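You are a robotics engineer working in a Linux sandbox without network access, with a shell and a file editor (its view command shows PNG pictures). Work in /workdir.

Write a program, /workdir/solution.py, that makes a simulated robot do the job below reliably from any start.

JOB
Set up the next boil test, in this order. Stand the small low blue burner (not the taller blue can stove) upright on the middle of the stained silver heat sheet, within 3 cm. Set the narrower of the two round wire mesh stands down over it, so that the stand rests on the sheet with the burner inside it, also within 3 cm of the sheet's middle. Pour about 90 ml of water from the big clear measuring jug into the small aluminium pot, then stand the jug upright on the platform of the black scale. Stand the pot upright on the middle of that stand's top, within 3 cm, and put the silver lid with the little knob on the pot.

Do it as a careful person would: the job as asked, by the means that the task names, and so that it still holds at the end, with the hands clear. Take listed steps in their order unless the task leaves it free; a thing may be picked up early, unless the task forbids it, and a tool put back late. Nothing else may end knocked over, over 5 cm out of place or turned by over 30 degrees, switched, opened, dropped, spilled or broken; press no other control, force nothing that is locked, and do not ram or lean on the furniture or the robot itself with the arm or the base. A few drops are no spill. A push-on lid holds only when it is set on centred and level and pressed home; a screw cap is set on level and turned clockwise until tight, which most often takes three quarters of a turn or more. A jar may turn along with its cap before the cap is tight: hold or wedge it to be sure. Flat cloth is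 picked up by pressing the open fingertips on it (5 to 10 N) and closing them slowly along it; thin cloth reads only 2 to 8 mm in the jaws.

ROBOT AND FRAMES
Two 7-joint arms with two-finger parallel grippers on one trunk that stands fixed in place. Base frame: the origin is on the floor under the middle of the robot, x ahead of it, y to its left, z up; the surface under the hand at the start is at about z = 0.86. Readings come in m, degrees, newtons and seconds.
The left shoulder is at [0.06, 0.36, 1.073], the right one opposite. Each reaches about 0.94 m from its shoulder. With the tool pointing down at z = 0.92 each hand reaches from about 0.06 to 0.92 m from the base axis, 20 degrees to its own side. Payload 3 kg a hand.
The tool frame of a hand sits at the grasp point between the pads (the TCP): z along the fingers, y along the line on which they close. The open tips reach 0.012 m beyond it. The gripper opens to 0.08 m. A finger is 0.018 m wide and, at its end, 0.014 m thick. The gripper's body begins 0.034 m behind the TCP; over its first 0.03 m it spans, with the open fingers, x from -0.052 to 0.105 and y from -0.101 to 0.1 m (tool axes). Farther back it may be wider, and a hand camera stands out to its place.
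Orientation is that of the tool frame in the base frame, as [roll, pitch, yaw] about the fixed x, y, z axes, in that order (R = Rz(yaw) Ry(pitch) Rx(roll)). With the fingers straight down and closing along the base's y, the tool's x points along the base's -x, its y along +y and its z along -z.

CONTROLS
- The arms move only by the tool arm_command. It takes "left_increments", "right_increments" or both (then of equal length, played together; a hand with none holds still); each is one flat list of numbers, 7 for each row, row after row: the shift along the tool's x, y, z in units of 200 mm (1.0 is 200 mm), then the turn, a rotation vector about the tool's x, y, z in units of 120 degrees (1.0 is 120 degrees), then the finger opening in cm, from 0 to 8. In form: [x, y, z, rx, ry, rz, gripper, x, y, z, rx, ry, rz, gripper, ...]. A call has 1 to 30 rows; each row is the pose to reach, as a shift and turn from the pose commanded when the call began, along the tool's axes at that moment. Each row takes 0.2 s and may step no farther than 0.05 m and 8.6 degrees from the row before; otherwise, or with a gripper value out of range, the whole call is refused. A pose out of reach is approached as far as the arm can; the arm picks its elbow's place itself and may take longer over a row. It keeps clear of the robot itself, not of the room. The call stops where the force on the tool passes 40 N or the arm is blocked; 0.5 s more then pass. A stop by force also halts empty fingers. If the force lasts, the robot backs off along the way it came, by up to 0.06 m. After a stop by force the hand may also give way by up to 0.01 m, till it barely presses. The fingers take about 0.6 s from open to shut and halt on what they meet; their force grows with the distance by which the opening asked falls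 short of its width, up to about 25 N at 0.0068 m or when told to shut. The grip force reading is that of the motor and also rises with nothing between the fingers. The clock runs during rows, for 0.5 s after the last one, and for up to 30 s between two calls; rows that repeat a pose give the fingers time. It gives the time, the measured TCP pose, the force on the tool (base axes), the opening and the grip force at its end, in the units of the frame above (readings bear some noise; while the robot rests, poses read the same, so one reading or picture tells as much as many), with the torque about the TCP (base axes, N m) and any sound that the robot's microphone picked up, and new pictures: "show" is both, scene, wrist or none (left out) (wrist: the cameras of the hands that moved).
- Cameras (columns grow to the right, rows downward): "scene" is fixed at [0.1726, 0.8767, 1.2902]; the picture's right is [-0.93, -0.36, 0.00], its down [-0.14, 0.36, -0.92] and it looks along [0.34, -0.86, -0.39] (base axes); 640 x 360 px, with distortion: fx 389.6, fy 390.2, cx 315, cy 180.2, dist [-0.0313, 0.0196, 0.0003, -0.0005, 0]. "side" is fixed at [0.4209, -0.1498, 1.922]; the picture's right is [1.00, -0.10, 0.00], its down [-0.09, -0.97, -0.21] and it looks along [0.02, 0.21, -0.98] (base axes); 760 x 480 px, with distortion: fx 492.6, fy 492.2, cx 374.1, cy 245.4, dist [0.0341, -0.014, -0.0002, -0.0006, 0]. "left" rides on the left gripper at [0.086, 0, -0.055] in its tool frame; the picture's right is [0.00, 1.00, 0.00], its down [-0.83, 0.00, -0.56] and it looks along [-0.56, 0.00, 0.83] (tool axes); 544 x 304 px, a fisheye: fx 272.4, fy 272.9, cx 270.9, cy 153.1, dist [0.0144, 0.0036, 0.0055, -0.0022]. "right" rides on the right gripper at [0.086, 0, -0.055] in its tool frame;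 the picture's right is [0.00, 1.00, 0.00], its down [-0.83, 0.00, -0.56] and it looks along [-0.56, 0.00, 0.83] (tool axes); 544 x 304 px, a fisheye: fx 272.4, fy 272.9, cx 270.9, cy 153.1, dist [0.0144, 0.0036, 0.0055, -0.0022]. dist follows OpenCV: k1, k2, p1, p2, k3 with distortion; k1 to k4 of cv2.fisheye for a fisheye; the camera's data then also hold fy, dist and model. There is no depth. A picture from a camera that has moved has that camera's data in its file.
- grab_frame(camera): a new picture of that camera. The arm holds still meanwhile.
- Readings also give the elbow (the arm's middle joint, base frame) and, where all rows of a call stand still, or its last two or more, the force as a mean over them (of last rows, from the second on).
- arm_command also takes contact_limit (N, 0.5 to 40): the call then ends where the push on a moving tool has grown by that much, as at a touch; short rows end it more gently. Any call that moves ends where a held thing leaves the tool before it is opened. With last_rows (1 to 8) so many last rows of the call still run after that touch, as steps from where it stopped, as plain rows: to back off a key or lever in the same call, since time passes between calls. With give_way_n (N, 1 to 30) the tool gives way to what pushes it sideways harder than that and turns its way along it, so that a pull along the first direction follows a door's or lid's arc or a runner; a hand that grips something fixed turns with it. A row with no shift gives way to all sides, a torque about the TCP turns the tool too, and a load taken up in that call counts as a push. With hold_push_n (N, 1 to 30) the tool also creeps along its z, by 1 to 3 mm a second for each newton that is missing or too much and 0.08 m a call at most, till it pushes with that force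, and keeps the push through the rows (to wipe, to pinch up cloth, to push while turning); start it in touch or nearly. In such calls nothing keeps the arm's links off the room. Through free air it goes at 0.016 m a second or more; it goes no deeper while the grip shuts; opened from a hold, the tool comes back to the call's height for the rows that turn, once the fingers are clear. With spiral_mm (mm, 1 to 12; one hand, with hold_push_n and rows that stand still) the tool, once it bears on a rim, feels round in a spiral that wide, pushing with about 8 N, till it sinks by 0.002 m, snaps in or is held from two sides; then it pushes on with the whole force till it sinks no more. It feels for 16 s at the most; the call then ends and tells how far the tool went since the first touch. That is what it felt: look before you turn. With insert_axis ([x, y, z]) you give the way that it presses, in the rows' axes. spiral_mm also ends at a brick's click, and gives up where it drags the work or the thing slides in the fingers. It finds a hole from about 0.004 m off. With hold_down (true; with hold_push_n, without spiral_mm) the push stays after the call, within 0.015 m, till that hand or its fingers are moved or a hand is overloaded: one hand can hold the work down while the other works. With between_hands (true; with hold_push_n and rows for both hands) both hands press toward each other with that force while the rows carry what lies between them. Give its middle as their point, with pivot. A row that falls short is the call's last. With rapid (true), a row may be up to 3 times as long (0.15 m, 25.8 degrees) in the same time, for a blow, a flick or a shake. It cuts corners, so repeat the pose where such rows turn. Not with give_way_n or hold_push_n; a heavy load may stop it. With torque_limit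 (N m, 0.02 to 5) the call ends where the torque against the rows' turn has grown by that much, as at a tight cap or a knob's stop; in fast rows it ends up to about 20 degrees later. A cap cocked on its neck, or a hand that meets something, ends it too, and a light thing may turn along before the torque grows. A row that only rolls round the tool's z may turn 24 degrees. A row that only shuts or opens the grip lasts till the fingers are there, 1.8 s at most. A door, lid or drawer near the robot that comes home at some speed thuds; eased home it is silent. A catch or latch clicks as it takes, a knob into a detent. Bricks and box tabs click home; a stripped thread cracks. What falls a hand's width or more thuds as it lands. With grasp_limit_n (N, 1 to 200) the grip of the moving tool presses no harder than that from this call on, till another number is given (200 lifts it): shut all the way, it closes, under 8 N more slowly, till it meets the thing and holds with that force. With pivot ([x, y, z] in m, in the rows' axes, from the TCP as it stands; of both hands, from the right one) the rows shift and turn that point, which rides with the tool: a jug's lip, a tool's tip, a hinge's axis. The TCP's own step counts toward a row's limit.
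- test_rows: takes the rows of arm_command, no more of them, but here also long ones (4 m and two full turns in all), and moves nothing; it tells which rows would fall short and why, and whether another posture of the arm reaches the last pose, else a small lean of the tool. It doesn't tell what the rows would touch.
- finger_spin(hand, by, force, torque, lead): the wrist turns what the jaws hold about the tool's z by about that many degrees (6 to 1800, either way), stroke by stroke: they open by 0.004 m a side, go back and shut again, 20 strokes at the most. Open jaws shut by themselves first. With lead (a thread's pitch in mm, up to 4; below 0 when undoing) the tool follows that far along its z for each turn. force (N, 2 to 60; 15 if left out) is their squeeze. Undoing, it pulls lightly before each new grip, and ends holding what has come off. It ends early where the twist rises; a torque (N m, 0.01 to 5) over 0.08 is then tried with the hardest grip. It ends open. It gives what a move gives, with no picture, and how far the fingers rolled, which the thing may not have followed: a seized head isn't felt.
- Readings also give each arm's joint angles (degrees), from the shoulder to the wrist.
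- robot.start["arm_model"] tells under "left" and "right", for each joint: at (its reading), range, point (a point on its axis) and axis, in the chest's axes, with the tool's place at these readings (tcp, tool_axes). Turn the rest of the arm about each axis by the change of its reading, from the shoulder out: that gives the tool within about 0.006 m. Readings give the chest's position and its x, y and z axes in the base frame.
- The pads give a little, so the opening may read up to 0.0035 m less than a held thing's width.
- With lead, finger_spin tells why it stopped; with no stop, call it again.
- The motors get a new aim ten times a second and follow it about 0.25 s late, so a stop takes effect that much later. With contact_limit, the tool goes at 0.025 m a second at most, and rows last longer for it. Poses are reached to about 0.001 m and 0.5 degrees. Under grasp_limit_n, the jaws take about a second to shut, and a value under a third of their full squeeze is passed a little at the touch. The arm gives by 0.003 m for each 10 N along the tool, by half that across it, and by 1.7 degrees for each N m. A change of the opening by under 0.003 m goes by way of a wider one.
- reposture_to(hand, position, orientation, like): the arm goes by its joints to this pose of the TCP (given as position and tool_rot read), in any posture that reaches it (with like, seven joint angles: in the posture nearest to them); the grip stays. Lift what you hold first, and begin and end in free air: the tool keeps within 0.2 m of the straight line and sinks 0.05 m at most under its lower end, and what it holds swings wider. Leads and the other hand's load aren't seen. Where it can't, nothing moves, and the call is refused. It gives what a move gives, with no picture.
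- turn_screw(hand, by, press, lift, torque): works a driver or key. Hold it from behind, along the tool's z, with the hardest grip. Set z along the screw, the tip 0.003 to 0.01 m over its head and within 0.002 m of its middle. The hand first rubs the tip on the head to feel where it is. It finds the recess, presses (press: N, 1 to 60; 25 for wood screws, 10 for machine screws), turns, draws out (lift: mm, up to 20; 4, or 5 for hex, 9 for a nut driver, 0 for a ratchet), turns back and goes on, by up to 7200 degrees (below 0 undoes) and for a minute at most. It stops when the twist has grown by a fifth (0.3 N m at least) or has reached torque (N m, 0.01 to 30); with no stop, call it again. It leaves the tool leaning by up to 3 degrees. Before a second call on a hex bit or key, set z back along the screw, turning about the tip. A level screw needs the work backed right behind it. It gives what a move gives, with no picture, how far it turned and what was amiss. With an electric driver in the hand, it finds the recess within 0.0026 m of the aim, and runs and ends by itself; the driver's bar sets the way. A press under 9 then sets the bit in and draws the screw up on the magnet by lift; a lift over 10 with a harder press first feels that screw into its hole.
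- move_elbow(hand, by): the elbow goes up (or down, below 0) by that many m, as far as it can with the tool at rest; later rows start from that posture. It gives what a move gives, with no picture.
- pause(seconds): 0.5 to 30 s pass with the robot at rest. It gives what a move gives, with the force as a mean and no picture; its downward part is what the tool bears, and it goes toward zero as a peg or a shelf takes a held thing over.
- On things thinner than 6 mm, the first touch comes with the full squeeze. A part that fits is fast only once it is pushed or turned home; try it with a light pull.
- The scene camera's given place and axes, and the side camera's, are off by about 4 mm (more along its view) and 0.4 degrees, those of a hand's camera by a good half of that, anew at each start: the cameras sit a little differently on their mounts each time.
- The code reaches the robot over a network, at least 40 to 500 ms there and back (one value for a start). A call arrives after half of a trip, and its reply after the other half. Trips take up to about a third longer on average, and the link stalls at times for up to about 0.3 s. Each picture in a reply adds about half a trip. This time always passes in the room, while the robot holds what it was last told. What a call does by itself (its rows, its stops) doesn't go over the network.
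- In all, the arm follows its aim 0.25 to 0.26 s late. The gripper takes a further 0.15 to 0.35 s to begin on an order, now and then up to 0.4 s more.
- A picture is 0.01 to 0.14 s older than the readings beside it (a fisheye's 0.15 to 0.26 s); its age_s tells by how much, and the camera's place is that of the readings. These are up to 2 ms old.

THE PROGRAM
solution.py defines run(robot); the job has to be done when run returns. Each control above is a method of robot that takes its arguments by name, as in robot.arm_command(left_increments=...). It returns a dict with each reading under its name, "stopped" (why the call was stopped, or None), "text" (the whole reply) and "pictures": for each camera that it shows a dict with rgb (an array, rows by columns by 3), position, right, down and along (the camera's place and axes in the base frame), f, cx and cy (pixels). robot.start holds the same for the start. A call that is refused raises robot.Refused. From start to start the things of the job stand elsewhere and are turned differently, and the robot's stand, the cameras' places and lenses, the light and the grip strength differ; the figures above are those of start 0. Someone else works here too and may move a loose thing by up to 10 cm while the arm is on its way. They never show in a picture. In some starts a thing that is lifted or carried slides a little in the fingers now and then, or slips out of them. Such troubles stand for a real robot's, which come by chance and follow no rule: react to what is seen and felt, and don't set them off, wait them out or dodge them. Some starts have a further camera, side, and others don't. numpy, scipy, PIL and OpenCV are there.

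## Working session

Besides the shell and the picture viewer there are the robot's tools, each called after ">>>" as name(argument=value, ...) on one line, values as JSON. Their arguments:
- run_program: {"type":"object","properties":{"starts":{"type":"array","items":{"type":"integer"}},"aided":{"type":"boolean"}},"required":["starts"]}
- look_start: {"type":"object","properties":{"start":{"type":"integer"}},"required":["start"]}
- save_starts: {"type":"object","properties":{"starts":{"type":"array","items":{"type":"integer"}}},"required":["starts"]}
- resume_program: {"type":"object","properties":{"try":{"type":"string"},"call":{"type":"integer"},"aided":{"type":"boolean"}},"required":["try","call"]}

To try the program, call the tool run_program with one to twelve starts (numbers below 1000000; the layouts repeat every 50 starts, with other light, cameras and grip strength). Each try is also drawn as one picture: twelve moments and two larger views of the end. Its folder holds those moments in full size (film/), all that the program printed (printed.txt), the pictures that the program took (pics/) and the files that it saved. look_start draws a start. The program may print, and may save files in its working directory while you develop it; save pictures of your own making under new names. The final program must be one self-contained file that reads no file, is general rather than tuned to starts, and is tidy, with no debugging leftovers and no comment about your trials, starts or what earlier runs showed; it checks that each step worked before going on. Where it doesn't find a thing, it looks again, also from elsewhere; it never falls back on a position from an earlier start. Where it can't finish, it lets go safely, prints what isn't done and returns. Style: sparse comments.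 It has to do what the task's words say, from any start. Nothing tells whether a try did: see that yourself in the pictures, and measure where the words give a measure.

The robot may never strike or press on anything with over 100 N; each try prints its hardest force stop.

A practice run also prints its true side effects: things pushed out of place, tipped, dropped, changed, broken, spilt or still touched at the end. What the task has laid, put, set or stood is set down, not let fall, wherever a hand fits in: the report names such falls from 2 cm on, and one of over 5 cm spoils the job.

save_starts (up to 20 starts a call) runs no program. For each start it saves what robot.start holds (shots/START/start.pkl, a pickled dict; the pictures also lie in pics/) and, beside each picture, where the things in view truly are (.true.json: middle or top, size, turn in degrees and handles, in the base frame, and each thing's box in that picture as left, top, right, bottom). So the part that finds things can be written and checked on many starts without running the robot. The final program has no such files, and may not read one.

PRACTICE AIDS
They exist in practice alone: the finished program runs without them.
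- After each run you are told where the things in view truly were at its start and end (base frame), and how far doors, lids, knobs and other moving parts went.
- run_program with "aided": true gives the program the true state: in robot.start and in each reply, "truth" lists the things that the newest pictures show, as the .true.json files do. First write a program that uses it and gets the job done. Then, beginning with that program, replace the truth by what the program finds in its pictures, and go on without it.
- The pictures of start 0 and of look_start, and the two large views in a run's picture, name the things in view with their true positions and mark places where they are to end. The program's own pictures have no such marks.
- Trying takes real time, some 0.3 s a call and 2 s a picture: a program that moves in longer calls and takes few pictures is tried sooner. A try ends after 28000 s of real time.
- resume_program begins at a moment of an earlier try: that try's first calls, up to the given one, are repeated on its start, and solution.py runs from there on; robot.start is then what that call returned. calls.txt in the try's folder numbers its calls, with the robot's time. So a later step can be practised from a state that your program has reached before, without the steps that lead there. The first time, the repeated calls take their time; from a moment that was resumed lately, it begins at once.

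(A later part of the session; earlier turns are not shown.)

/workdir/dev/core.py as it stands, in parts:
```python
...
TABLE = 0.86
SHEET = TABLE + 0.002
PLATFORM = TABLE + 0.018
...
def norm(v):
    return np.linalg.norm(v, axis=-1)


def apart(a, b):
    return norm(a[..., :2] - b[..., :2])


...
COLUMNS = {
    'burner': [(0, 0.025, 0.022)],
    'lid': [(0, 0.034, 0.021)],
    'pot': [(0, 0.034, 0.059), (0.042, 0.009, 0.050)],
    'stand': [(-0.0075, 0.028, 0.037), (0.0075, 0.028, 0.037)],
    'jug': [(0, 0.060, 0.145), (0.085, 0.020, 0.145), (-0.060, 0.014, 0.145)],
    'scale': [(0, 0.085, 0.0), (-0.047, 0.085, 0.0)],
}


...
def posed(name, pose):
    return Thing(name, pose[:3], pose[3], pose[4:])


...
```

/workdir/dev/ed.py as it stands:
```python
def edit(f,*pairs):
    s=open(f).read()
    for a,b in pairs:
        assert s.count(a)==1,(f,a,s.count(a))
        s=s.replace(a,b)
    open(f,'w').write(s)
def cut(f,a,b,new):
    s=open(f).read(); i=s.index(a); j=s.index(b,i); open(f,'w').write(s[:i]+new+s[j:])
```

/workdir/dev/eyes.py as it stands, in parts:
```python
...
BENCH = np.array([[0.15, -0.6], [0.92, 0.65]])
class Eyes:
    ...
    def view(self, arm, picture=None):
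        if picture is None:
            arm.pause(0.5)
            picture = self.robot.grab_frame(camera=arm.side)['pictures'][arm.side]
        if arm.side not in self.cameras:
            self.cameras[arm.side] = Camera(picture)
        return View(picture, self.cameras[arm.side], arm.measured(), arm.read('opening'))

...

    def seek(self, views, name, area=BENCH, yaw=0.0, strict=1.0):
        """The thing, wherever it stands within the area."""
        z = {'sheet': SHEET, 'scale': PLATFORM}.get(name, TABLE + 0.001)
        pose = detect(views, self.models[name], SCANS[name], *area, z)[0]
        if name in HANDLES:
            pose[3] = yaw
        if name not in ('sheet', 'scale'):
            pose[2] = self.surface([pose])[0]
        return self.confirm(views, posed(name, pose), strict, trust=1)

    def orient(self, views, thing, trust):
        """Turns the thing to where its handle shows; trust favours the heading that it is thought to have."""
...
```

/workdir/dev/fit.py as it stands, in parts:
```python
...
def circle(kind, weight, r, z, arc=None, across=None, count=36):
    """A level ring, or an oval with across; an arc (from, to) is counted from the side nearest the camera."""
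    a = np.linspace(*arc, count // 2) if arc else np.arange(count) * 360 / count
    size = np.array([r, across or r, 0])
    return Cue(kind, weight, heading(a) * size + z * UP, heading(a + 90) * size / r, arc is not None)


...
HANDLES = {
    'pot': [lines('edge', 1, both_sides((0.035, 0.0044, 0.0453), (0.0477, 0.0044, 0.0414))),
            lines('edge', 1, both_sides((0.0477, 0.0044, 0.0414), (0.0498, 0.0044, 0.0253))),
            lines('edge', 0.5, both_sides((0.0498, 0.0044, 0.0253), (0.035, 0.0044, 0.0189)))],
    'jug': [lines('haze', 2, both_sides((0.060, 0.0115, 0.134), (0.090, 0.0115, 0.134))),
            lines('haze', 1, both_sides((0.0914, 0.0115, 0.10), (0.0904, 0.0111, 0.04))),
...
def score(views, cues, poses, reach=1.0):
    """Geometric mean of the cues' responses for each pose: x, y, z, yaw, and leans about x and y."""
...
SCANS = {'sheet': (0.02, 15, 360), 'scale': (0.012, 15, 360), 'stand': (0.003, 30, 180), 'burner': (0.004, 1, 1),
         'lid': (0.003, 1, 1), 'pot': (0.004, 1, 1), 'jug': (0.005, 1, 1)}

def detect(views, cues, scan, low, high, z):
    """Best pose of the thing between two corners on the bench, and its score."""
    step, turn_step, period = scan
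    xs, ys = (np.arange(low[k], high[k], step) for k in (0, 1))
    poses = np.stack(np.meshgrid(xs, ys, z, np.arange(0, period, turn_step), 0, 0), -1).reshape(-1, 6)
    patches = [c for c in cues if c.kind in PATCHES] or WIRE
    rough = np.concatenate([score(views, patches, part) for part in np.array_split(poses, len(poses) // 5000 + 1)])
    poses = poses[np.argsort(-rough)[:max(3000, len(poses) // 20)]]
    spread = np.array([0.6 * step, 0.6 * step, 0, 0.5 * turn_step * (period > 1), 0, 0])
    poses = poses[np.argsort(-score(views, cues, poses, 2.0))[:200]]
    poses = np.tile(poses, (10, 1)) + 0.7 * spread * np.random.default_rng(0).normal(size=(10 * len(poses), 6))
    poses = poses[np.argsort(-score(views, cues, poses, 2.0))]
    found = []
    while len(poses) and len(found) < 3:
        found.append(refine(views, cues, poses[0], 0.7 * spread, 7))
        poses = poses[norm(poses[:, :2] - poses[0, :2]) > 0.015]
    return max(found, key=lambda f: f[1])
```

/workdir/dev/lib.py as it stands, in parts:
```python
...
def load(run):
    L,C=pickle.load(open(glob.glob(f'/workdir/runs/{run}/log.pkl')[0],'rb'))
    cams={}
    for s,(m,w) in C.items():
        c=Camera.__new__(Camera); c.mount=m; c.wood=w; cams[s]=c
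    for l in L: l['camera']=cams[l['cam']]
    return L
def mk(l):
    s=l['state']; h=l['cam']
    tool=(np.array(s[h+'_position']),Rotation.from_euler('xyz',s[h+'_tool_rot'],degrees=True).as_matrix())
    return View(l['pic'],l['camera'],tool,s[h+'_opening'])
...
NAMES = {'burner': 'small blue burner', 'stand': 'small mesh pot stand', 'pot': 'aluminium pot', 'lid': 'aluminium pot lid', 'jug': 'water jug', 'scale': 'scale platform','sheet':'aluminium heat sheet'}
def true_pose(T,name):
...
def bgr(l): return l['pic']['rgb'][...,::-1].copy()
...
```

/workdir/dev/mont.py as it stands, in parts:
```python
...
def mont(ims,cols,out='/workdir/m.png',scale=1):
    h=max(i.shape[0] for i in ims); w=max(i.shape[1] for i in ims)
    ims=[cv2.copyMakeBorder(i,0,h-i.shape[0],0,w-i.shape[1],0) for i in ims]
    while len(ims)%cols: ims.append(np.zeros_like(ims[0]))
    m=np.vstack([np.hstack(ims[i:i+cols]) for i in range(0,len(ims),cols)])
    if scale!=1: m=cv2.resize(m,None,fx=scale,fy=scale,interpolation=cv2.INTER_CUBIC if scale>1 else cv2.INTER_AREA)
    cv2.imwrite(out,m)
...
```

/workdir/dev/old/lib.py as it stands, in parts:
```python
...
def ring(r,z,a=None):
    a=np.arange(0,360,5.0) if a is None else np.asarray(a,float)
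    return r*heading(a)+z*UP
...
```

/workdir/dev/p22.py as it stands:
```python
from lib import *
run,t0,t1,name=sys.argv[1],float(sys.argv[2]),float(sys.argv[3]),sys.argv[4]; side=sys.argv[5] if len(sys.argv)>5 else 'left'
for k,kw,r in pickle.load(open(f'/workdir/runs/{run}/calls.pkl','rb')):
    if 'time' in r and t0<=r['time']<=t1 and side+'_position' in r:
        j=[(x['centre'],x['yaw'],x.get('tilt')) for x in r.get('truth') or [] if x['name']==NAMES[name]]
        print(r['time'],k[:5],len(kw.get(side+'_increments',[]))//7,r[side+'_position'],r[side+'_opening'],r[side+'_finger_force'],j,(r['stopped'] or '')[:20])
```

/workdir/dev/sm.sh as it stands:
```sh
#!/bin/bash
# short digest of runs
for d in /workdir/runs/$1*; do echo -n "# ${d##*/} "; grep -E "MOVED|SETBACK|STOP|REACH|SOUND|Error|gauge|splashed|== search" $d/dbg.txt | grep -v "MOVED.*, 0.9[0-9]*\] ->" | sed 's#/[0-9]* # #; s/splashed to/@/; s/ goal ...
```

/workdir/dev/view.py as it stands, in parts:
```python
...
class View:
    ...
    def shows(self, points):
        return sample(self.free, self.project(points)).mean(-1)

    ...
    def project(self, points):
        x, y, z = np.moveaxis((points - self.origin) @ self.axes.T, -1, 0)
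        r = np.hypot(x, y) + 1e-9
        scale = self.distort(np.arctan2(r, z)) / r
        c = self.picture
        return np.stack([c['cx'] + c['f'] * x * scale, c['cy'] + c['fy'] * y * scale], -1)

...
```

```bash
cd /workdir/dev; ./sm.sh 025 60 | grep -v start51; grep -v "^[0-9/]*   fit [a-z]* 0.[0-2].* \[[ -]*[0-9.]* *[-0-9. ]*\]$" ../runs/025_start51/dbg.txt | sed -n '/== place_burner/,$p' | cut -c1-140 | head -60; python3 p22.py 025_start51 175 230 stand | cut -c1-150
```

```text
# 025_start52 143    MOVED small blue burner [0.481, 0.351, 0.871] -> [0.5;143 SETBACK the burner has moved ;378 0.0;400 @ 63.26;462 51.6;472 @ 65.11;534 87.8;680    MOVED small mesh pot stand [0.686, 0.177, 0.88] -> [0; lid err [-0.1  0.9  0.5] tilt 3 
# 025_start53 93    MOVED aluminium pot [0.711, 0.113, 0.891] -> [0.65, 0.;93 SETBACK the pot has moved ;186    MOVED small blue burner [0.686, 0.179, 0.889] -> [0.6;366 0.0;386 @ 63.12;448 46.2;459 @ 65.44;520 92.1; lid err [-0.9  0.4  0.5] tilt 2 
# 025_start55 403 0.0;423 @ 62.77;484 50.1;495 @ 65.02;557 91.4;693    MOVED small mesh pot stand [0.634, 0.231, 0.88] -> [0; lid err [-0.5  0.6  0.5] tilt 2 
# 025_start64 348 0.0;366 @ 63.14;428 54.2;438 @ 64.94;499 92.4; lid err [0.7 0.6 0.5] tilt 3 
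# 025_start65 339 0.0;358 @ 62.83;419 46.7;429 @ 64.95;490 87.0; lid err [-0.5  0.   0.5] tilt 3 
# 025_start70 178    MOVED small blue burner [0.636, 0.179, 0.887] -> [0.6;355 0.0;374 @ 62.85;435 40.8;448 @ 65.67;509 91.7;640    MOVED small mesh pot stand [0.636, 0.183, 0.88] -> [0; lid err [-1.6  0.9  0.5] tilt 3 
# 025_start71 98    MOVED aluminium pot [0.711, 0.163, 0.891] -> [0.653, 0;98 SETBACK the pot has moved ;381 0.0;402 @ 62.97;463 51.5;476 @ 64.97;537 88.2; lid err [-0.6  1.   0.5] tilt 3 
# 025_start72 166    MOVED small mesh pot stand [0.639, 0.118, 0.88] -> [0;171 SETBACK the stand is not where it was ;171 == search stand;218 SETBACK the stand is not where it was ;218 == search stand;435 0.0;453 @ 62.79;514 38.7;525 @ 65.57;586 93.8; lid err [-0.   0.7  0.5] tilt 1 
# 025_start73 373 0.0;395 @ 63.06;457 48.1;467 @ 64.99;529 85.3;670    MOVED small mesh pot stand [0.635, 0.229, 0.88] -> [0; lid err [-0.6  1.2  0.5] tilt 3 
# 025_start74 331 0.0;348 @ 62.79;410 37.7;420 @ 65.76;481 96.8; lid err [-0.2  0.1  0.5] tilt 4 
# 025_start84 91    MOVED aluminium pot [0.661, 0.113, 0.891] -> [0.598, 0;91 SETBACK the pot has moved ;346 0.0;364 @ 63.01;425 44.9;435 @ 65.53;496 93.3;613    MOVED small mesh pot stand [0.636, 0.178, 0.88] -> [0; lid err [-0.3  0.4  0.5] tilt 3 
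126/547 == place_burner
133/558 pic 14 look<hold<fetch
133/559   fit burner 0.77 shift [ 1.  -0.1  0. ] err [ 0.4 -0.   0. ] tilt 0 
137/566 pic 15 look<hold<fetch
137/566   fit burner 0.77 shift [-0.1  0.2  0. ] err [0.3 0.1 0. ] tilt 0 
143/575 fingers 0 0.0474 None
146/580 pic 16 regard_load<hold<fetch
146/581   fit burner 0.71 shift [-1.2 -0.5  0.1] err [-0.5 -0.2  0.4] tilt 0 
146/581   fit burner 0.65 shift [ 1.  -1.4  8.4] err [ 1.7 -1.1 -2.3] tilt 0 
146/581   fit burner 0.31 shift [ 0.1 -1.   4.8] err [  0.8  -0.7 -16.9] tilt 0 
146/582   fit burner 0.74 shift [ 1.  -0.2 -0.5] err [ 0.5 -0.4 -0.1] tilt 0 [-0.4 -1.5]
156/598 pic 17 regard_load<look<place_burner
156/599   fit burner 0.73 shift [ 1.2 -0.3 -0.4] err [ 0.6 -0.2 -0.2] tilt 0 
156/599   fit burner 0.66 shift [ 1.4 -0.5 10.4] err [ 0.8 -0.4 -0.4] tilt 0 
156/599   fit burner 0.31 shift [ 2.1 -1.7  1.5] err [  1.5  -1.6 -20.3] tilt 0 
156/600   fit burner 0.73 shift [-0.3 -0.   0.1] err [ 0.3 -0.2 -0. ] tilt 0 [-0.4  0.4]
156/600 set_down burner [744.6 183.4 862. ] -30
160/609    MOVED small mesh pot stand [0.789, 0.218, 0.88] -> [0.798, 0.218, 0.88] -62.0 0
160/609 pic 18 regard_load<set_down<g
160/609   fit burner 0.72 shift [-0.5  0.1 -0. ] err [ 0.  -0.2 -0.6] tilt 0 
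160/609   fit burner 0.65 shift [ 0.  -0.1 10.6] err [ 0.5 -0.4 -0.9] tilt 0 
160/610   fit burner 0.33 shift [ 2.3 -1.4  3.2] err [  2.8  -1.7 -19.3] tilt 0 
160/610   fit burner 0.73 shift [-0.  -0.1  0. ] err [-0.  -0.3 -0.6] tilt 0 [-0.4  0.1]
167/622 fingers 0.06 0.0604 None
170/630    MOVED small mesh pot stand [0.798, 0.218, 0.88] -> [0.809, 0.221, 0.88] -65.0 0
170/630 pic 19 look<set_down<g
170/630   fit burner 0.71 shift [0.  0.3 0. ] err [-0.3 -0.3  0. ] tilt 0 
170/630 == place_stand
178/639 STOP stopped in row 4 (left hand): the force on the tool passed its limit at 43 N (the readings are from after the stop); the comman
178/639 SETBACK the left arm stopped: stopped in row 4 (left hand): the force on the tool passed its limit at 43 N (the readings are from af
178/639 == place_stand
181/644 STOP stopped in row 4 (left hand): the force on the tool passed its limit at 44 N (the readings are from after the stop); the comman
181/644 SETBACK the left arm stopped: stopped in row 4 (left hand): the force on the tool passed its limit at 44 N (the readings are from af
181/644 == place_stand
185/648 STOP stopped in row 4 (left hand): the force on the tool passed its limit at 53 N (the readings are from after the stop); the comman
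185/648 SETBACK the left arm stopped: stopped in row 4 (left hand): the force on the tool passed its limit at 53 N (the readings are from af
185/648 == place_stand
188/655 STOP stopped in row 4 (left hand): the force on the tool passed its limit at 43 N (the readings are from after the stop); the comman
188/655 SETBACK the left arm stopped: stopped in row 4 (left hand): the force on the tool passed its limit at 43 N (the readings are from af
188/655 == place_stand
192/662 STOP stopped in row 4 (left hand): the force on the tool passed its limit at 60 N (the readings are from after the stop); the comman
192/662 SETBACK the left arm stopped: stopped in row 4 (left hand): the force on the tool passed its limit at 60 N (the readings are from af
192/662 == place_stand
196/667 STOP stopped in row 4 (left hand): the force on the tool passed its limit at 44 N (the readings are from after the stop); the comman
196/667 SETBACK the left arm stopped: stopped in row 4 (left hand): the force on the tool passed its limit at 44 N (the readings are from af
196/667 == place_stand
199/673 STOP stopped in row 4 (left hand): the force on the tool passed its limit at 59 N (the readings are from after the stop); the comman
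199/673 SETBACK the left arm stopped: stopped in row 4 (left hand): the force on the tool passed its limit at 59 N (the readings are from af
199/673 == place_stand
203/678 STOP stopped in row 3 (left hand): the force on the tool passed its limit at 40 N (the readings are from after the stop); the comman
203/678 SETBACK the left arm stopped: stopped in row 3 (left hand): the force on the tool passed its limit at 40 N (the readings are from af
203/678 == place_stand
206/683 STOP stopped in row 4 (left hand): the force on the tool passed its limit at 44 N (the readings are from after the stop); the comman
206/683 SETBACK the left arm stopped: stopped in row 4 (left hand): the force on the tool passed its limit at 44 N (the readings are from af
206/683 == place_stand
210/688 STOP stopped in row 4 (left hand): the force on the tool passed its limit at 58 N (the readings are from after the stop); the comman
210/688 SETBACK the left arm stopped: stopped in row 4 (left hand): the force on the tool passed its limit at 58 N (the readings are from af
210/688 == place_stand
214/692 STOP stopped in row 4 (left hand): the force on the tool passed its limit at 44 N (the readings are from after the stop); the comman
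214/692 SETBACK the left arm stopped: stopped in row 4 (left hand): the force on the tool passed its limit at 44 N (the readings are from af
176.2 arm_c 17 [0.4751, -0.1142, 1.033] 0.0704 0.1 [([0.809, 0.221, 0.88], -65.0, 0)] 
177.6 arm_c 5 [0.477, -0.1176, 1.0168] 0.0701 0.0 [([0.809, 0.221, 0.88], -65.0, 0)] stopped in row 4 (le
178.7 arm_c 3 [0.476, -0.1184, 1.0318] 0.0702 0.1 [([0.809, 0.221, 0.88], -65.0, 0)] 
179.9 arm_c 3 [0.4771, -0.1133, 1.0319] 0.0702 0.0 [([0.809, 0.221, 0.88], -65.0, 0)] 
181.2 arm_c 5 [0.4783, -0.1198, 1.0174] 0.0706 0.1 [([0.809, 0.221, 0.88], -65.0, 0)] stopped in row 4 (le
182.3 arm_c 3 [0.4783, -0.1187, 1.0305] 0.0702 0.0 [([0.809, 0.221, 0.88], -65.0, 0)] 
183.5 arm_c 3 [0.4758, -0.1126, 1.0313] 0.0702 0.0 [([0.809, 0.221, 0.88], -65.0, 0)] 
184.8 arm_c 5 [0.4776, -0.1185, 1.0175] 0.0701 0.5 [([0.809, 0.221, 0.88], -65.0, 0)] stopped in row 4 (le
186.0 arm_c 3 [0.4765, -0.1185, 1.0309] 0.0702 0.0 [([0.809, 0.221, 0.88], -65.0, 0)] 
187.1 arm_c 3 [0.4757, -0.1138, 1.0311] 0.0702 0.0 [([0.809, 0.221, 0.88], -65.0, 0)] 
188.5 arm_c 5 [0.4788, -0.1172, 1.0173] 0.0701 0.1 [([0.809, 0.221, 0.88], -65.0, 0)] stopped in row 4 (le
189.6 arm_c 3 [0.4782, -0.1155, 1.0318] 0.0702 0.0 [([0.809, 0.221, 0.88], -65.0, 0)] 
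190.8 arm_c 3 [0.4767, -0.1137, 1.032] 0.0702 0.0 [([0.809, 0.221, 0.88], -65.0, 0)] 
192.1 arm_c 5 [0.4766, -0.1189, 1.0172] 0.0703 0.6 [([0.809, 0.221, 0.88], -65.0, 0)] stopped in row 4 (le
193.3 arm_c 3 [0.4773, -0.1189, 1.0315] 0.0702 0.1 [([0.809, 0.221, 0.88], -65.0, 0)] 
194.4 arm_c 3 [0.4781, -0.1148, 1.0315] 0.0702 0.0 [([0.809, 0.221, 0.88], -65.0, 0)] 
195.7 arm_c 5 [0.4782, -0.1182, 1.0174] 0.0706 0.1 [([0.809, 0.221, 0.88], -65.0, 0)] stopped in row 4 (le
196.9 arm_c 3 [0.48, -0.1183, 1.0324] 0.0701 0.0 [([0.809, 0.221, 0.88], -65.0, 0)] 
198.1 arm_c 3 [0.4778, -0.1141, 1.0323] 0.0701 0.0 [([0.809, 0.221, 0.88], -65.0, 0)] 
199.4 arm_c 5 [0.48, -0.1187, 1.0175] 0.0701 0.2 [([0.809, 0.221, 0.88], -65.0, 0)] stopped in row 4 (le
200.6 arm_c 3 [0.4775, -0.1175, 1.031] 0.0701 0.1 [([0.809, 0.221, 0.88], -65.0, 0)] 
201.7 arm_c 3 [0.475, -0.1138, 1.0312] 0.0701 0.0 [([0.809, 0.221, 0.88], -65.0, 0)] 
202.8 arm_c 5 [0.475, -0.1142, 1.0178] 0.0704 0.7 [([0.809, 0.221, 0.88], -65.0, 0)] stopped in row 3 (le
204.0 arm_c 3 [0.4759, -0.1146, 1.034] 0.0702 0.0 [([0.809, 0.221, 0.88], -65.0, 0)] 
205.2 arm_c 3 [0.4766, -0.1132, 1.0331] 0.0702 0.0 [([0.809, 0.221, 0.88], -65.0, 0)] 
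206.5 arm_c 5 [0.4778, -0.1173, 1.0173] 0.0701 0.1 [([0.809, 0.221, 0.88], -65.0, 0)] stopped in row 4 (le
207.6 arm_c 3 [0.4779, -0.118, 1.031] 0.0702 0.1 [([0.809, 0.221, 0.88], -65.0, 0)] 
208.8 arm_c 3 [0.4767, -0.1133, 1.0308] 0.0702 0.1 [([0.809, 0.221, 0.88], -65.0, 0)] 
210.1 arm_c 5 [0.4773, -0.1192, 1.0171] 0.0699 0.0 [([0.809, 0.221, 0.88], -65.0, 0)] stopped in row 4 (le
211.3 arm_c 3 [0.4767, -0.1195, 1.0306] 0.0703 0.1 [([0.809, 0.221, 0.88], -65.0, 0)] 
212.4 arm_c 3 [0.4765, -0.1147, 1.032] 0.0703 0.0 [([0.809, 0.221, 0.88], -65.0, 0)] 
213.8 arm_c 5 [0.4778, -0.1193, 1.0172] 0.0702 0.1 [([0.809, 0.221, 0.88], -65.0, 0)] stopped in row 4 (le
214.9 arm_c 3 [0.4773, -0.1191, 1.0314] 0.0703 0.2 [([0.809, 0.221, 0.88], -65.0, 0)] 
216.1 arm_c 3 [0.4758, -0.1127, 1.0315] 0.0703 0.2 [([0.809, 0.221, 0.88], -65.0, 0)] 
217.2 arm_c 5 [0.4763, -0.1134, 1.0176] 0.0703 0.2 [([0.809, 0.221, 0.88], -65.0, 0)] stopped in row 3 (le
218.3 arm_c 3 [0.4761, -0.1137, 1.0323] 0.0703 0.1 [([0.809, 0.221, 0.88], -65.0, 0)] 
219.5 arm_c 3 [0.4771, -0.1143, 1.032] 0.0703 0.1 [([0.809, 0.221, 0.88], -65.0, 0)] 
220.8 arm_c 5 [0.4776, -0.1187, 1.017] 0.0701 0.1 [([0.809, 0.221, 0.88], -65.0, 0)] stopped in row 4 (le
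222.0 arm_c 3 [0.4778, -0.1183, 1.0311] 0.0702 0.0 [([0.809, 0.221, 0.88], -65.0, 0)] 
223.2 arm_c 3 [0.4773, -0.1136, 1.0312] 0.0702 0.0 [([0.809, 0.221, 0.88], -65.0, 0)] 
224.3 arm_c 5 [0.477, -0.1135, 1.0175] 0.0702 0.0 [([0.809, 0.221, 0.88], -65.0, 0)] stopped in row 3 (le
225.4 arm_c 3 [0.4768, -0.1132, 1.0324] 0.0702 0.0 [([0.809, 0.221, 0.88], -65.0, 0)] 
226.6 arm_c 3 [0.4775, -0.1135, 1.0318] 0.0702 0.0 [([0.809, 0.221, 0.88], -65.0, 0)] 
227.9 arm_c 5 [0.4774, -0.1184, 1.0169] 0.0702 0.1 [([0.809, 0.221, 0.88], -65.0, 0)] stopped in row 4 (le
229.1 arm_c 3 [0.4772, -0.1177, 1.031] 0.0702 0.0 [([0.809, 0.221, 0.88], -65.0, 0)] 
```

View /workdir/runs/025_start51/film.png

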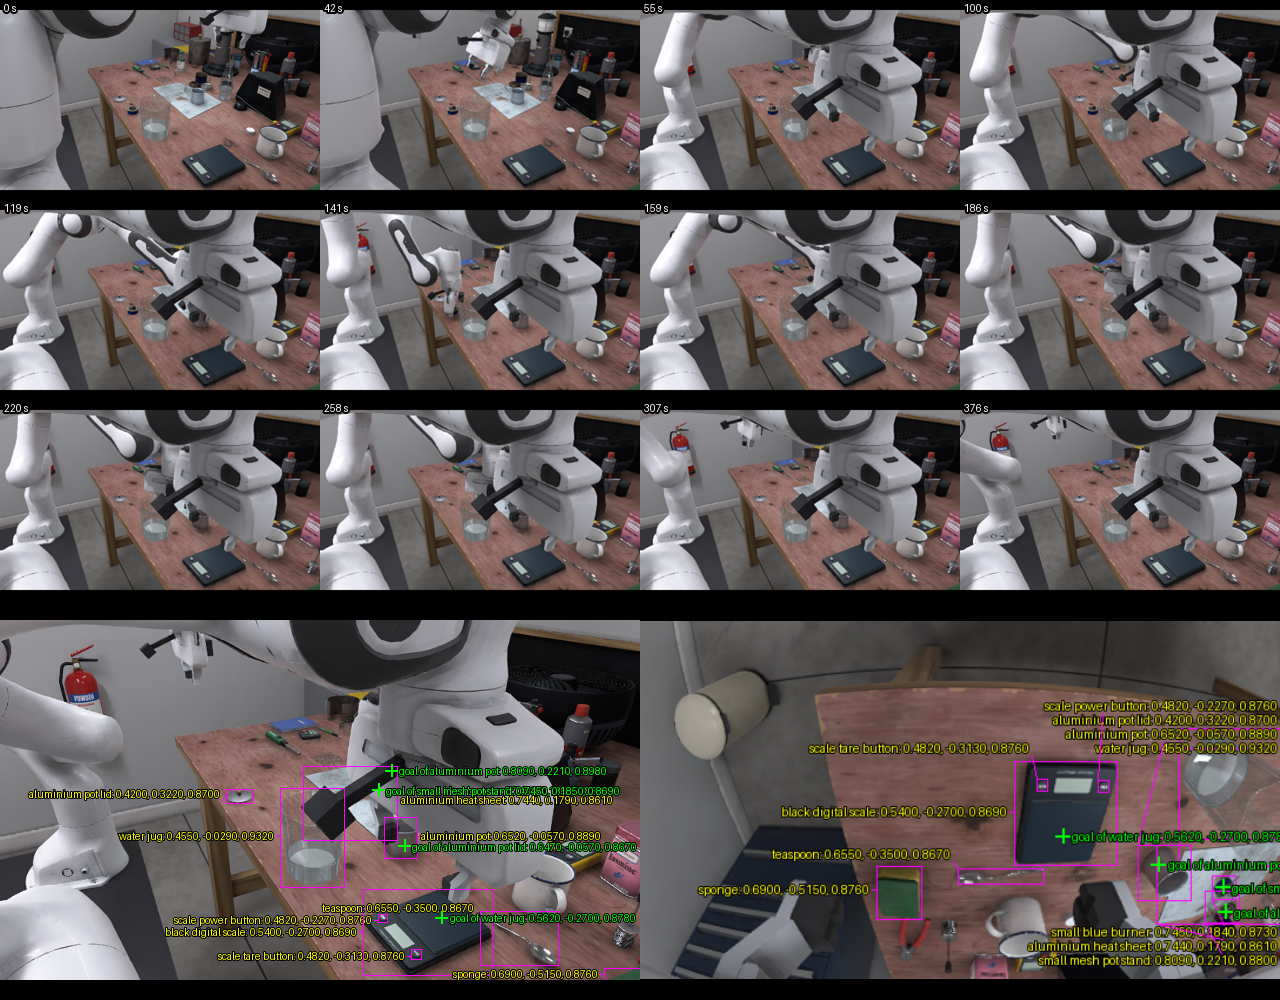

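```bash
cd /workdir/dev && sed -n '1,/== place_burner/p' ../runs/025_start51/dbg.txt | grep -vE "fit (pot|burner|lid) .*tilt 0 \[" | cut -c1-120 | head -70; tail -22 ../runs/025_start51/dbg.txt | cut -c1-120
```

```text
0/0 == survey
6/15 pic 0 <genexpr><survey<g
6/15 pic 1 <genexpr><survey<g
7/18 pic 2 <genexpr><survey<g
7/18 pic 3 <genexpr><survey<g
7/18   seek sheet
7/40   fit sheet 0.87 shift [-0.1  0.3  0. ] err [-6.4 -0.9  0. ] 0d tilt 0 
7/40   seek scale
7/66   fit scale 0.89 shift [ 0.1 -0.2  0. ] err [-2.6 -0.7  0. ] 0d tilt None 
7/66   seek jug
7/73   fit jug 0.61 shift [0.6 0.5 0. ] err [-3.5 -0.3  0.3] -64d tilt 0 
7/73   orient jug 0->65 err [-3.5 -0.3  0.3] 1d tilt 0
38/115 pic 4 survey<g<work
43/125 pic 5 survey<g<work
51/139 pic 6 survey<g<work
55/149 pic 7 survey<g<work
55/173   fit sheet 0.87 shift [ 6.  -0.3  0. ] err [-0.4 -1.1  0. ] -0d tilt 0 
55/177   fit scale 0.90 shift [2.  0.6 0. ] err [-0.6 -0.1  0. ] 0d tilt None 
55/183   fit jug 0.69 shift [2.9 0.  0. ] err [-0.6 -0.3  0.3] 1d tilt 0 
55/183   seek pot
55/203   fit pot 0.71 shift [-0.9  0.3  0. ] err [-0.7 -0.9  0.3] -35d tilt 0 
55/203   orient pot 0->36 err [-0.7 -0.9  0.3] 1d tilt 0
55/203   seek stand
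55/358   fit stand 0.35 shift [1.3 1.6 0. ] err [-312.3 -332.    -1.7] -73d tilt 0 
55/358   seek burner
55/381   fit burner 0.86 shift [ 0.2 -0.1  0. ] err [-0.6  0.1  0. ] tilt 0 
55/381   seek lid
55/405   fit lid 0.75 shift [0.3 0.4 0. ] err [-0.6 -1.   0.5] tilt 0 
55/405 == move_aside pot
90/456    MOVED aluminium pot [0.761, 0.113, 0.891] -> [0.679, 0.157, 0.891] -89.0 0
90/456 pic 8 look<hold<move_aside
90/456   fit pot 0.15 shift [ 5.2 -0.4  0. ] err [ 86.5 -45.1   0.3] 0d tilt 0 
90/456   seek pot
90/458   fit pot 0.75 shift [-0.3 -0.3  0. ] err [-1.3 -0.4  0.3] 0d tilt 0 
90/458 SETBACK the pot has moved 
90/458 == move_aside pot
95/467 pic 9 look<hold<move_aside
95/467   fit pot 0.63 shift [ 0.4 -0.2  0. ] err [-0.9 -0.6  0.3] 0d tilt 0 
98/475 pic 10 look<hold<move_aside
98/475   fit pot 0.56 shift [0.1 0.3 0. ] err [-0.8 -0.3  0.3] 0d tilt 0 
105/490 fingers 0 0.0626 None
108/500 pic 11 regard_load<hold<move_aside
108/501   fit pot 0.65 shift [-0.7  1.1  0.8] err [-0.9 -0.9  1.3] 0d tilt 0 
108/501   fit pot 0.58 shift [ 0.3  1.4 11. ] err [ 0.1 -0.6  0.5] 0d tilt 0 
108/501   fit pot 0.23 shift [-2.2  0.2 -5.2] err [ -2.4  -1.8 -26.7] 0d tilt 0 
108/502 set_down pot [644.6 -56.6 860. ] 0
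114/518 pic 12 regard_load<set_down<g
114/519   fit pot 0.64 shift [-0.3  0.3  0.3] err [-1.5 -0.9  1.1] 0d tilt 0 
114/519   fit pot 0.57 shift [ 1.2  0.8 10.1] err [-0.1 -0.4 -0.1] 0d tilt 0 
114/520   fit pot 0.21 shift [1.  1.2 3.1] err [ -0.2  -0.  -18.1] 0d tilt 0 
122/539 fingers 0.08 0.0801 None
126/546 pic 13 look<set_down<g
126/547   fit pot 0.77 shift [2.1 0.8 0. ] err [-0.2 -0.6  0.3] 0d tilt 0 
126/547 == place_burner
262/767 SETBACK the stand is not where it was REGRIP
262/767 == search stand
272/782 pic 21 search<g<work
276/789 pic 22 search<g<work
276/790   fit stand 0.10 shift [-2.1 -1.6  0. ] err [-334.4 -336.5   -1.7] -62d tilt 0 
276/790   seek stand
276/816   fit stand 0.24 shift [ 1.3 -1.1  0. ] err [  70.7 -540.5   -1.7] -54d tilt 0 
308/856 pic 23 search<g<work
308/857   fit stand 0.10 shift [4.1 5.5 0. ] err [-328.2 -329.5   -1.7] -68d tilt 0 
308/857   seek stand
308/882   fit stand 0.26 shift [-0.3 -0.   0. ] err [-153.5 -213.1    0.3] -76d tilt 0 
337/909 pic 24 search<g<work
337/910   fit stand 0.12 shift [2.2 0.6 0. ] err [-330.1 -334.4   -1.7] -78d tilt 0 
337/910   seek stand
337/936   fit stand 0.44 shift [-0.1 -0.3  0. ] err [-593.6  -72.3   -1.7] -35d tilt 0 
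337/936 == place_stand
369/960 pic 25 look<hold<place_stand
369/961   fit stand 0.08 shift [12.6  6.3  0. ] err [-581.   -65.9   -1.7] -35d tilt 0 
369/961   seek stand
369/963   fit stand 0.36 shift [ 0.3 -0.1  0. ] err [-561.6   34.2   -1.7] -20d tilt 0 
369/963 SETBACK the stand is not where it was 
376/969 end water 0.0 setbacks ['the pot has moved ', 'the left arm stopped: stopped in row 4 (left hand): the forc', 't
```

```bash
cd /workdir/dev && grep -E "stand|SETBACK|pic|seek" ../runs/025_start72/dbg.txt | sed -n '/== place_stand/,/set_down stand/p' | cut -c1-130 | head -50; cat mont.py
```

```text
166/618 == place_stand
171/625 pic 19 look<hold<place_stand
171/626   fit stand 0.09 shift [-12.8  13.9   0. ] err [ 40.4 -52.7   0.3] 26d tilt 0 
171/626   seek stand
171/629   fit stand 0.52 shift [-0.   0.4  0. ] err [0.7 0.4 0.3] -0d tilt 0 
171/629 SETBACK the stand is not where it was 
171/629 == search stand
178/639 pic 20 search<g<work
183/647 pic 21 search<g<work
183/648   fit stand 0.08 shift [-10.7   1.3   0. ] err [ 42.4 -65.4   0.3] 41d tilt 0 
183/648   seek stand
183/684   fit stand 0.31 shift [0.4 1.2 0. ] err [ 47.2 376.   -1.7] -54d tilt 0 
183/684 == place_stand
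218/717 pic 22 look<hold<place_stand
218/718   fit stand 0.16 shift [-2.2 -7.3  0. ] err [ 45.  368.7  -1.7] -67d tilt 0 
218/718   seek stand
218/722   fit stand 0.19 shift [ 1.2 -0.7  0. ] err [154.8 379.4  -1.7] -41d tilt 0 
218/722 SETBACK the stand is not where it was 
218/722 == search stand
225/731 pic 23 search<g<work
229/738 pic 24 search<g<work
229/739   fit stand 0.23 shift [-4.7 -9.3  0. ] err [ 42.5 366.7  -1.7] 88d tilt 0 
229/739   seek stand
229/772   fit stand 0.45 shift [-0.2  1.   0. ] err [0.7 1.6 0.3] 1d tilt 0 
229/772 == place_stand
263/804 pic 25 look<hold<place_stand
263/805   fit stand 0.56 shift [-0.2 -1.3  0. ] err [0.5 0.2 0.3] -2d tilt 0 
267/813 pic 26 look<hold<place_stand
267/813   fit stand 0.55 shift [0. 0. 0.] err [0.5 0.3 0.3] 3d tilt 0 
278/838 pic 27 regard_load<hold<place_stand
278/839   fit stand 0.66 shift [ 0.8  0.6 -0.2] err [0.2 0.2 0.6] 1d tilt 0 
278/839   fit stand 0.42 shift [ 0.1  1.5 -0.2] err [ -0.4   1.  -10.4] 1d tilt 0 
278/840   fit stand 0.40 shift [ 0.9  0.7 21.7] err [0.3 0.3 0.5] -0d tilt 0 
278/841   fit stand 0.66 shift [0. 0. 0.] err [0.2 0.2 0.6] 1d tilt 0 [ 0. -0.]
286/860 pic 28 regard_load<look<peek
286/861   fit stand 0.68 shift [ 0.2 -0.3  0. ] err [ 0.9 -0.  -0.1] 1d tilt 0 
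286/861   fit stand 0.44 shift [-0.3  0.6  0.3] err [  0.4   0.9 -10.9] 3d tilt 0 
286/862   fit stand 0.29 shift [-0.8  0.8  0.3] err [ -0.1   1.1 -21.9] -2d tilt 0 
286/862   fit stand 0.69 shift [-0.  -0.   0.1] err [ 0.9 -0.1 -0. ] 2d tilt 0 [-0.2  0.4]
286/863 set_down stand [583.9  77.5 862. ] -63
import sys,pickle,cv2,glob,numpy as np
def mont(ims,cols,out='/workdir/m.png',scale=1):
    h=max(i.shape[0] for i in ims); w=max(i.shape[1] for i in ims)
    ims=[cv2.copyMakeBorder(i,0,h-i.shape[0],0,w-i.shape[1],0) for i in ims]
    while len(ims)%cols: ims.append(np.zeros_like(ims[0]))
    m=np.vstack([np.hstack(ims[i:i+cols]) for i in range(0,len(ims),cols)])
    if scale!=1: m=cv2.resize(m,None,fx=scale,fy=scale,interpolation=cv2.INTER_CUBIC if scale>1 else cv2.INTER_AREA)
    cv2.imwrite(out,m)
if __name__=='__main__':
    L,_=pickle.load(open(glob.glob('/workdir/runs/'+sys.argv[1]+'/log.pkl')[0],'rb'))
    idx=eval(sys.argv[2]); cols=int(sys.argv[3]); sc=float(sys.argv[4]) if len(sys.argv)>4 else 1
    ims=[]
    for i in idx:
        if i>=len(L): break
        im=L[i]['pic']['rgb'][...,::-1].copy(); cv2.putText(im,f"{i} {L[i]['tag']}",(3,12),0,0.4,(0,255,255),1); ims.append(im)
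    mont(ims,cols,'/workdir/m.png',sc)
```

```bash
cd /workdir/dev && cat > p25.py <<'E'
from lib import *
ims=[]
for run,idx,err in (('025_start51',[6,7],[-312.3,-332]),('025_start51',[21,22],[70.7,-540.5]),('025_start51',[23,24],[-593.6,-72.3]),('025_start72',[20,21],[47.2,376])):
    L=load(run)
    for i in idx:
        l=L[i]; v=mk(l); t=true_pose(l['truth'],'stand'); im=bgr(l)
        for p,c in ((t[:3],(0,255,0)),(t[:3]+np.array([*err,0])/1000,(0,0,255))):
            uv=v.project(p+ring(0.05,0,40))
            for q in uv: cv2.circle(im,(int(q[0]),int(q[1])),1,c,-1)
        cv2.putText(im,f'{run} {i}',(3,12),0,0.4,(0,255,255)); ims.append(im)
mont(ims,2)
E
python3 p25.py
```

```text
(no output)
```

View /workdir/m.png

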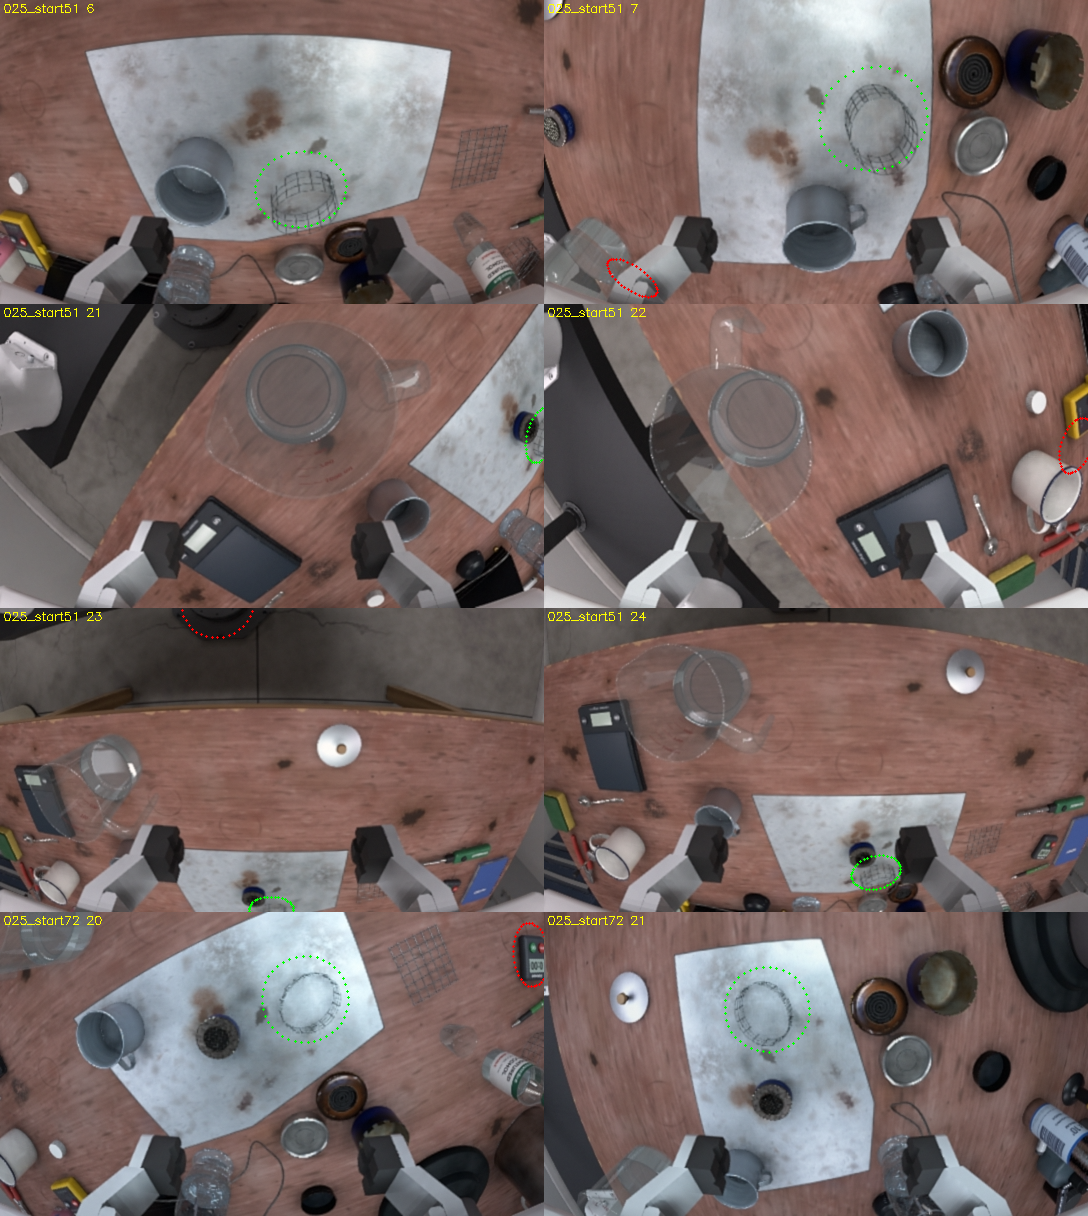

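```bash
cd /workdir/dev && cat > p26.py <<'E'
from lib import *
import re
for d in sorted(glob.glob('/workdir/runs/0*')):
    if not os.path.exists(d+'/calls.pkl'): continue
    C=pickle.load(open(d+'/calls.pkl','rb')); T={}
    for k,kw,r in C:
        now={t['name']:t for t in r.get('truth') or []}
        for s,n in NAMES.items():
            if n in now and n in T and 'centre' in now[n]:
                a,b=np.array(T[n]['centre']),np.array(now[n]['centre'])
                far=min(apart(np.array(r.get(h+'_position',[9,9,9])),b) for h in ('left','right'))
                hand=[r.get(h+'_opening',0) for h in ('left','right')]
                if apart(a,b)>0.03 and abs(a[2]-b[2])<0.004 and b[2]<{'jug':0.94,'pot':0.893,'stand':0.882}.get(s,0.875):
                    near=sorted((round(float(apart(np.array(t.get('centre',t.get('top'))),b)),3),m[-14:]) for m,t in {**T,**now}.items() if m!=n and 'sheet' not in m and 'top' not in m)[:2]
                    print(d[-11:],r.get('time'),s,(b-a)[:2]*1000,round(now[n]['yaw']-T[n]['yaw']),near)
        T.update(now)
E
python3 p26.py; grep -E "^\| *[0-9]|^ *[0-9]" ../runs/025_start51/calls.txt | head -3; python3 - <<'E'
import pickle
C=pickle.load(open('/workdir/runs/025_start51/calls.pkl','rb'))
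print([round(r['time']) for k,kw,r in C[:40] if 'time' in r])
E
```

```text
/012_start1 None stand [-24.  43.] -5 [(0.088, 'll blue burner'), (0.103, 't brown burner')]
/012_start1 77.0 stand [-23.  41.] -5 [(0.124, 'll blue burner'), (0.124, 't brown burner')]
/012_start1 165.4 pot [  3. 101.] 0 [(0.006, 'water jug'), (0.07, 'll blue burner')]
/012_start1 276.9 pot [  28. -106.] 62 [(0.094, 'water jug'), (0.163, 'll blue burner')]
/014_start1 77.5 pot [-38.  38.] 3 [(0.094, 'mesh pot stand'), (0.189, 'er snuffer cap')]
018_start26 204.4 stand [-57.  52.] -5 [(0.093, 'll blue burner'), (0.134, 't brown burner')]
018_start35 80.4 pot [-72.  56.] -3 [(0.111, 'mesh pot stand'), (0.211, 't brown burner')]
021_start31 743.2 lid [20. 48.] 1 [(0.212, 'mesh pot stand'), (0.214, 'll blue burner')]
021_start31 744.5 lid [13. 31.] 0 [(0.206, 'mesh pot stand'), (0.209, 'll blue burner')]
021_start35 85.6 pot [-79. -46.] -1 [(0.154, 'water jug'), (0.185, 'mesh pot stand')]
022_start11 124.5 burner [45. -9.] 3 [(0.147, 'aluminium pot'), (0.168, 'minium pot lid')]
023_start19 82.6 pot [-89. -16.] -5 [(0.158, 'll blue burner'), (0.168, 'mesh pot stand')]
023_start27 605.3 lid [-16. -69.] 0 [(0.293, 're mesh trivet'), (0.306, 'mesh pot stand')]
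024_start36 138.6 burner [14. 31.] -3 [(0.179, 'minium pot lid'), (0.22, 're mesh trivet')]
024_start36 140.0 burner [19. 46.] -2 [(0.189, 're mesh trivet'), (0.227, 'minium pot lid')]
024_start39 554.9 lid [61. 53.] -1 [(0.234, 'n long lighter'), (0.247, 'ighter trigger')]
025_start51 89.1 pot [-82.  44.] 1 [(0.126, 'mesh pot stand'), (0.226, 't brown burner')]
025_start52 141.7 burner [48. 44.] -10 [(0.173, 're mesh trivet'), (0.236, 'n long lighter')]
025_start53 91.8 pot [-61.  61.] -12 [(0.099, 'mesh pot stand'), (0.199, 't brown burner')]
025_start71 96.6 pot [-58. -37.] -3 [(0.166, 'mesh pot stand'), (0.199, 'r water bottle')]
025_start72 166.3 stand [-50.  63.] -4 [(0.108, 'll blue burner'), (0.129, 't brown burner')]
025_start84 89.6 pot [-63.  25.] 1 [(0.121, 'mesh pot stand'), (0.153, 'minium pot lid')]
1 2.6 s arm_command
2 5.0 s arm_command
3 6.0 s pause
[3, 5, 6, 7, 34, 37, 38, 42, 43, 46, 50, 51, 54, 55, 89, 90, 94, 95, 96, 98, 99, 100, 103, 105, 107, 108, 113, 114, 116]
```

```bash
cd /workdir/dev && python3 - <<'E'
from ed import *
cut('fit.py','def detect(','    patches = [c for','''def detect(views, cues, scan, spots):
    """Best pose of the thing near any of the spots, and its score."""
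    step, turn_step, period = scan
    poses = np.concatenate([np.pad(spots, ((0, 0), (0, 3))) + [0, 0, 0, yaw, 0, 0] for yaw in range(0, period, turn_step)])
''')
cut('eyes.py','    def seek(','        if name in HANDLES:\n            pose[3]','''    def seek(self, views, name, area=BENCH, yaw=0.0, strict=1.0):
        """The thing, wherever it stands within the area and in good sight of a view."""
        z = {'sheet': SHEET, 'scale': PLATFORM}.get(name, TABLE + 0.001)
        spots = np.stack(np.meshgrid(*(np.arange(*span, SCANS[name][0]) for span in area.T), z), -1).reshape(-1, 3)
        _, r, h = COLUMNS[name][0]
        hull = spots[:, None] + np.concatenate([ring(r, 0, 6), ring(r, h, 6)])
        spots = spots[np.any([(v.shows(hull) > 0.7) & (norm(spots - v.origin) < 0.6) for v in views], 0)]
        if not len(spots):
            return None
        pose = detect(views, self.models[name], SCANS[name], spots)[0]
''')
edit('core.py',("""    'scale': [(0, 0.085, 0.0), (-0.047, 0.085, 0.0)],
""","""    'scale': [(0, 0.085, 0.0), (-0.047, 0.085, 0.0)],
    'sheet': [(0, 0.1, 0.0)],
"""))
E
cat > b1.py <<'E'
# true score against best false score for each thing, in the survey's views
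from lib import *
import time
from multiprocessing import Pool
cv2.setNumThreads(1)
names=sys.argv[2].split(',')
_detect=detect
def one(run):
    L=load(run); out=[]
    if len(L)<8 or 'survey' not in L[7]['tag']: return run,[]
    T=L[7]['truth']
    e=Eyes(None); e.sheet=posed('sheet',true_pose(T,'sheet'))
    V=[mk(l) for l in L[:8]]
    lefts=[V[0],V[1],V[6],V[7]]; rights=V[2:6]
    use={'pot':lefts[2:],'stand':lefts[2:],'burner':lefts[:2]+rights[:1],'lid':lefts[:2]+rights[:1],'jug':lefts[:1]+rights[:2],'scale':rights[:2],'sheet':lefts[:2]+rights[:2]}
    for n in names:
        t=true_pose(T,n); res={}
        def det(views,cues,scan,spots):
            far=apart(spots,t)>(0.04 if n not in('sheet','scale') else 0.1)
            res['false']=_detect(views,cues,scan,spots[far])
            res['all']=_detect(views,cues,scan,spots)
            return res['all']
        globals()['detect']=det
        s=e.seek(use[n],n)
        out.append((n,res['all'][1],apart(res['all'][0],t)*1000,res['false'][1],res['false'][0][:2]-e.sheet.base[:2]))
    return run,out
runs=[os.path.basename(d) for d in sorted(glob.glob('/workdir/runs/'+sys.argv[1])) if os.path.exists(d+'/log.pkl')]
R=[]
with Pool(2) as p:
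    for run,out in p.imap(one,runs):
        R+= [(run,*o) for o in out]
for n in names:
    r=[x for x in R if x[1]==n]
    print(n,'true',np.percentile([x[2] for x in r],[0,10,50]),'false',np.percentile([x[4] for x in r],[50,90,100]),'missed',[(x[0][-2:],round(x[2],2),round(x[3])) for x in r if x[3]>8])
    print('   worst',[(x[0][-2:],round(x[2],2),round(x[4],2),x[5].round(2).tolist()) for x in sorted(r,key=lambda x:x[2]-x[4])[:4]])
E
export OMP_NUM_THREADS=1 OPENBLAS_NUM_THREADS=1; time python3 b1.py '025*' stand
```

```text
multiprocessing.pool.RemoteTraceback: 
"""
Traceback (most recent call last):
  File "/workdir/dev/b1.py", line 25, in one
    out.append((n,res['all'][1],apart(res['all'][0],t)*1000,res['false'][1],res['false'][0][:2]-e.sheet.base[:2]))
                  ~~~^^^^^^^
KeyError: 'all'
"""

The above exception was the direct cause of the following exception:

Traceback (most recent call last):
  File "/workdir/dev/b1.py", line 30, in <module>
    for run,out in p.imap(one,runs):
                   ~~~~~~^^^^^^^^^^
KeyError: 'all'

real	0m12.399s
user	0m20.566s
sys	0m1.215s
```

```bash
cd /workdir/dev && sed -i "s/globals()\['detect'\]=det/sys.modules['lib'].detect=det/" b1.py && export OMP_NUM_THREADS=1 OPENBLAS_NUM_THREADS=1; time python3 b1.py '02[1-5]*' stand
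```

```text
stand true [0.31 0.35 0.42] false [0.3  0.34 0.35] missed []
   worst [('74', np.float32(0.31), np.float32(0.29), [0.21, 0.4]), ('52', np.float32(0.32), np.float32(0.3), [0.22, 0.4]), ('81', np.float32(0.34), np.float32(0.31), [0.22, 0.4]), ('33', np.float32(0.37), np.float32(0.32), [0.22, 0.4])]
real	6m30.100s
user	12m10.482s
sys	0m13.306s
```

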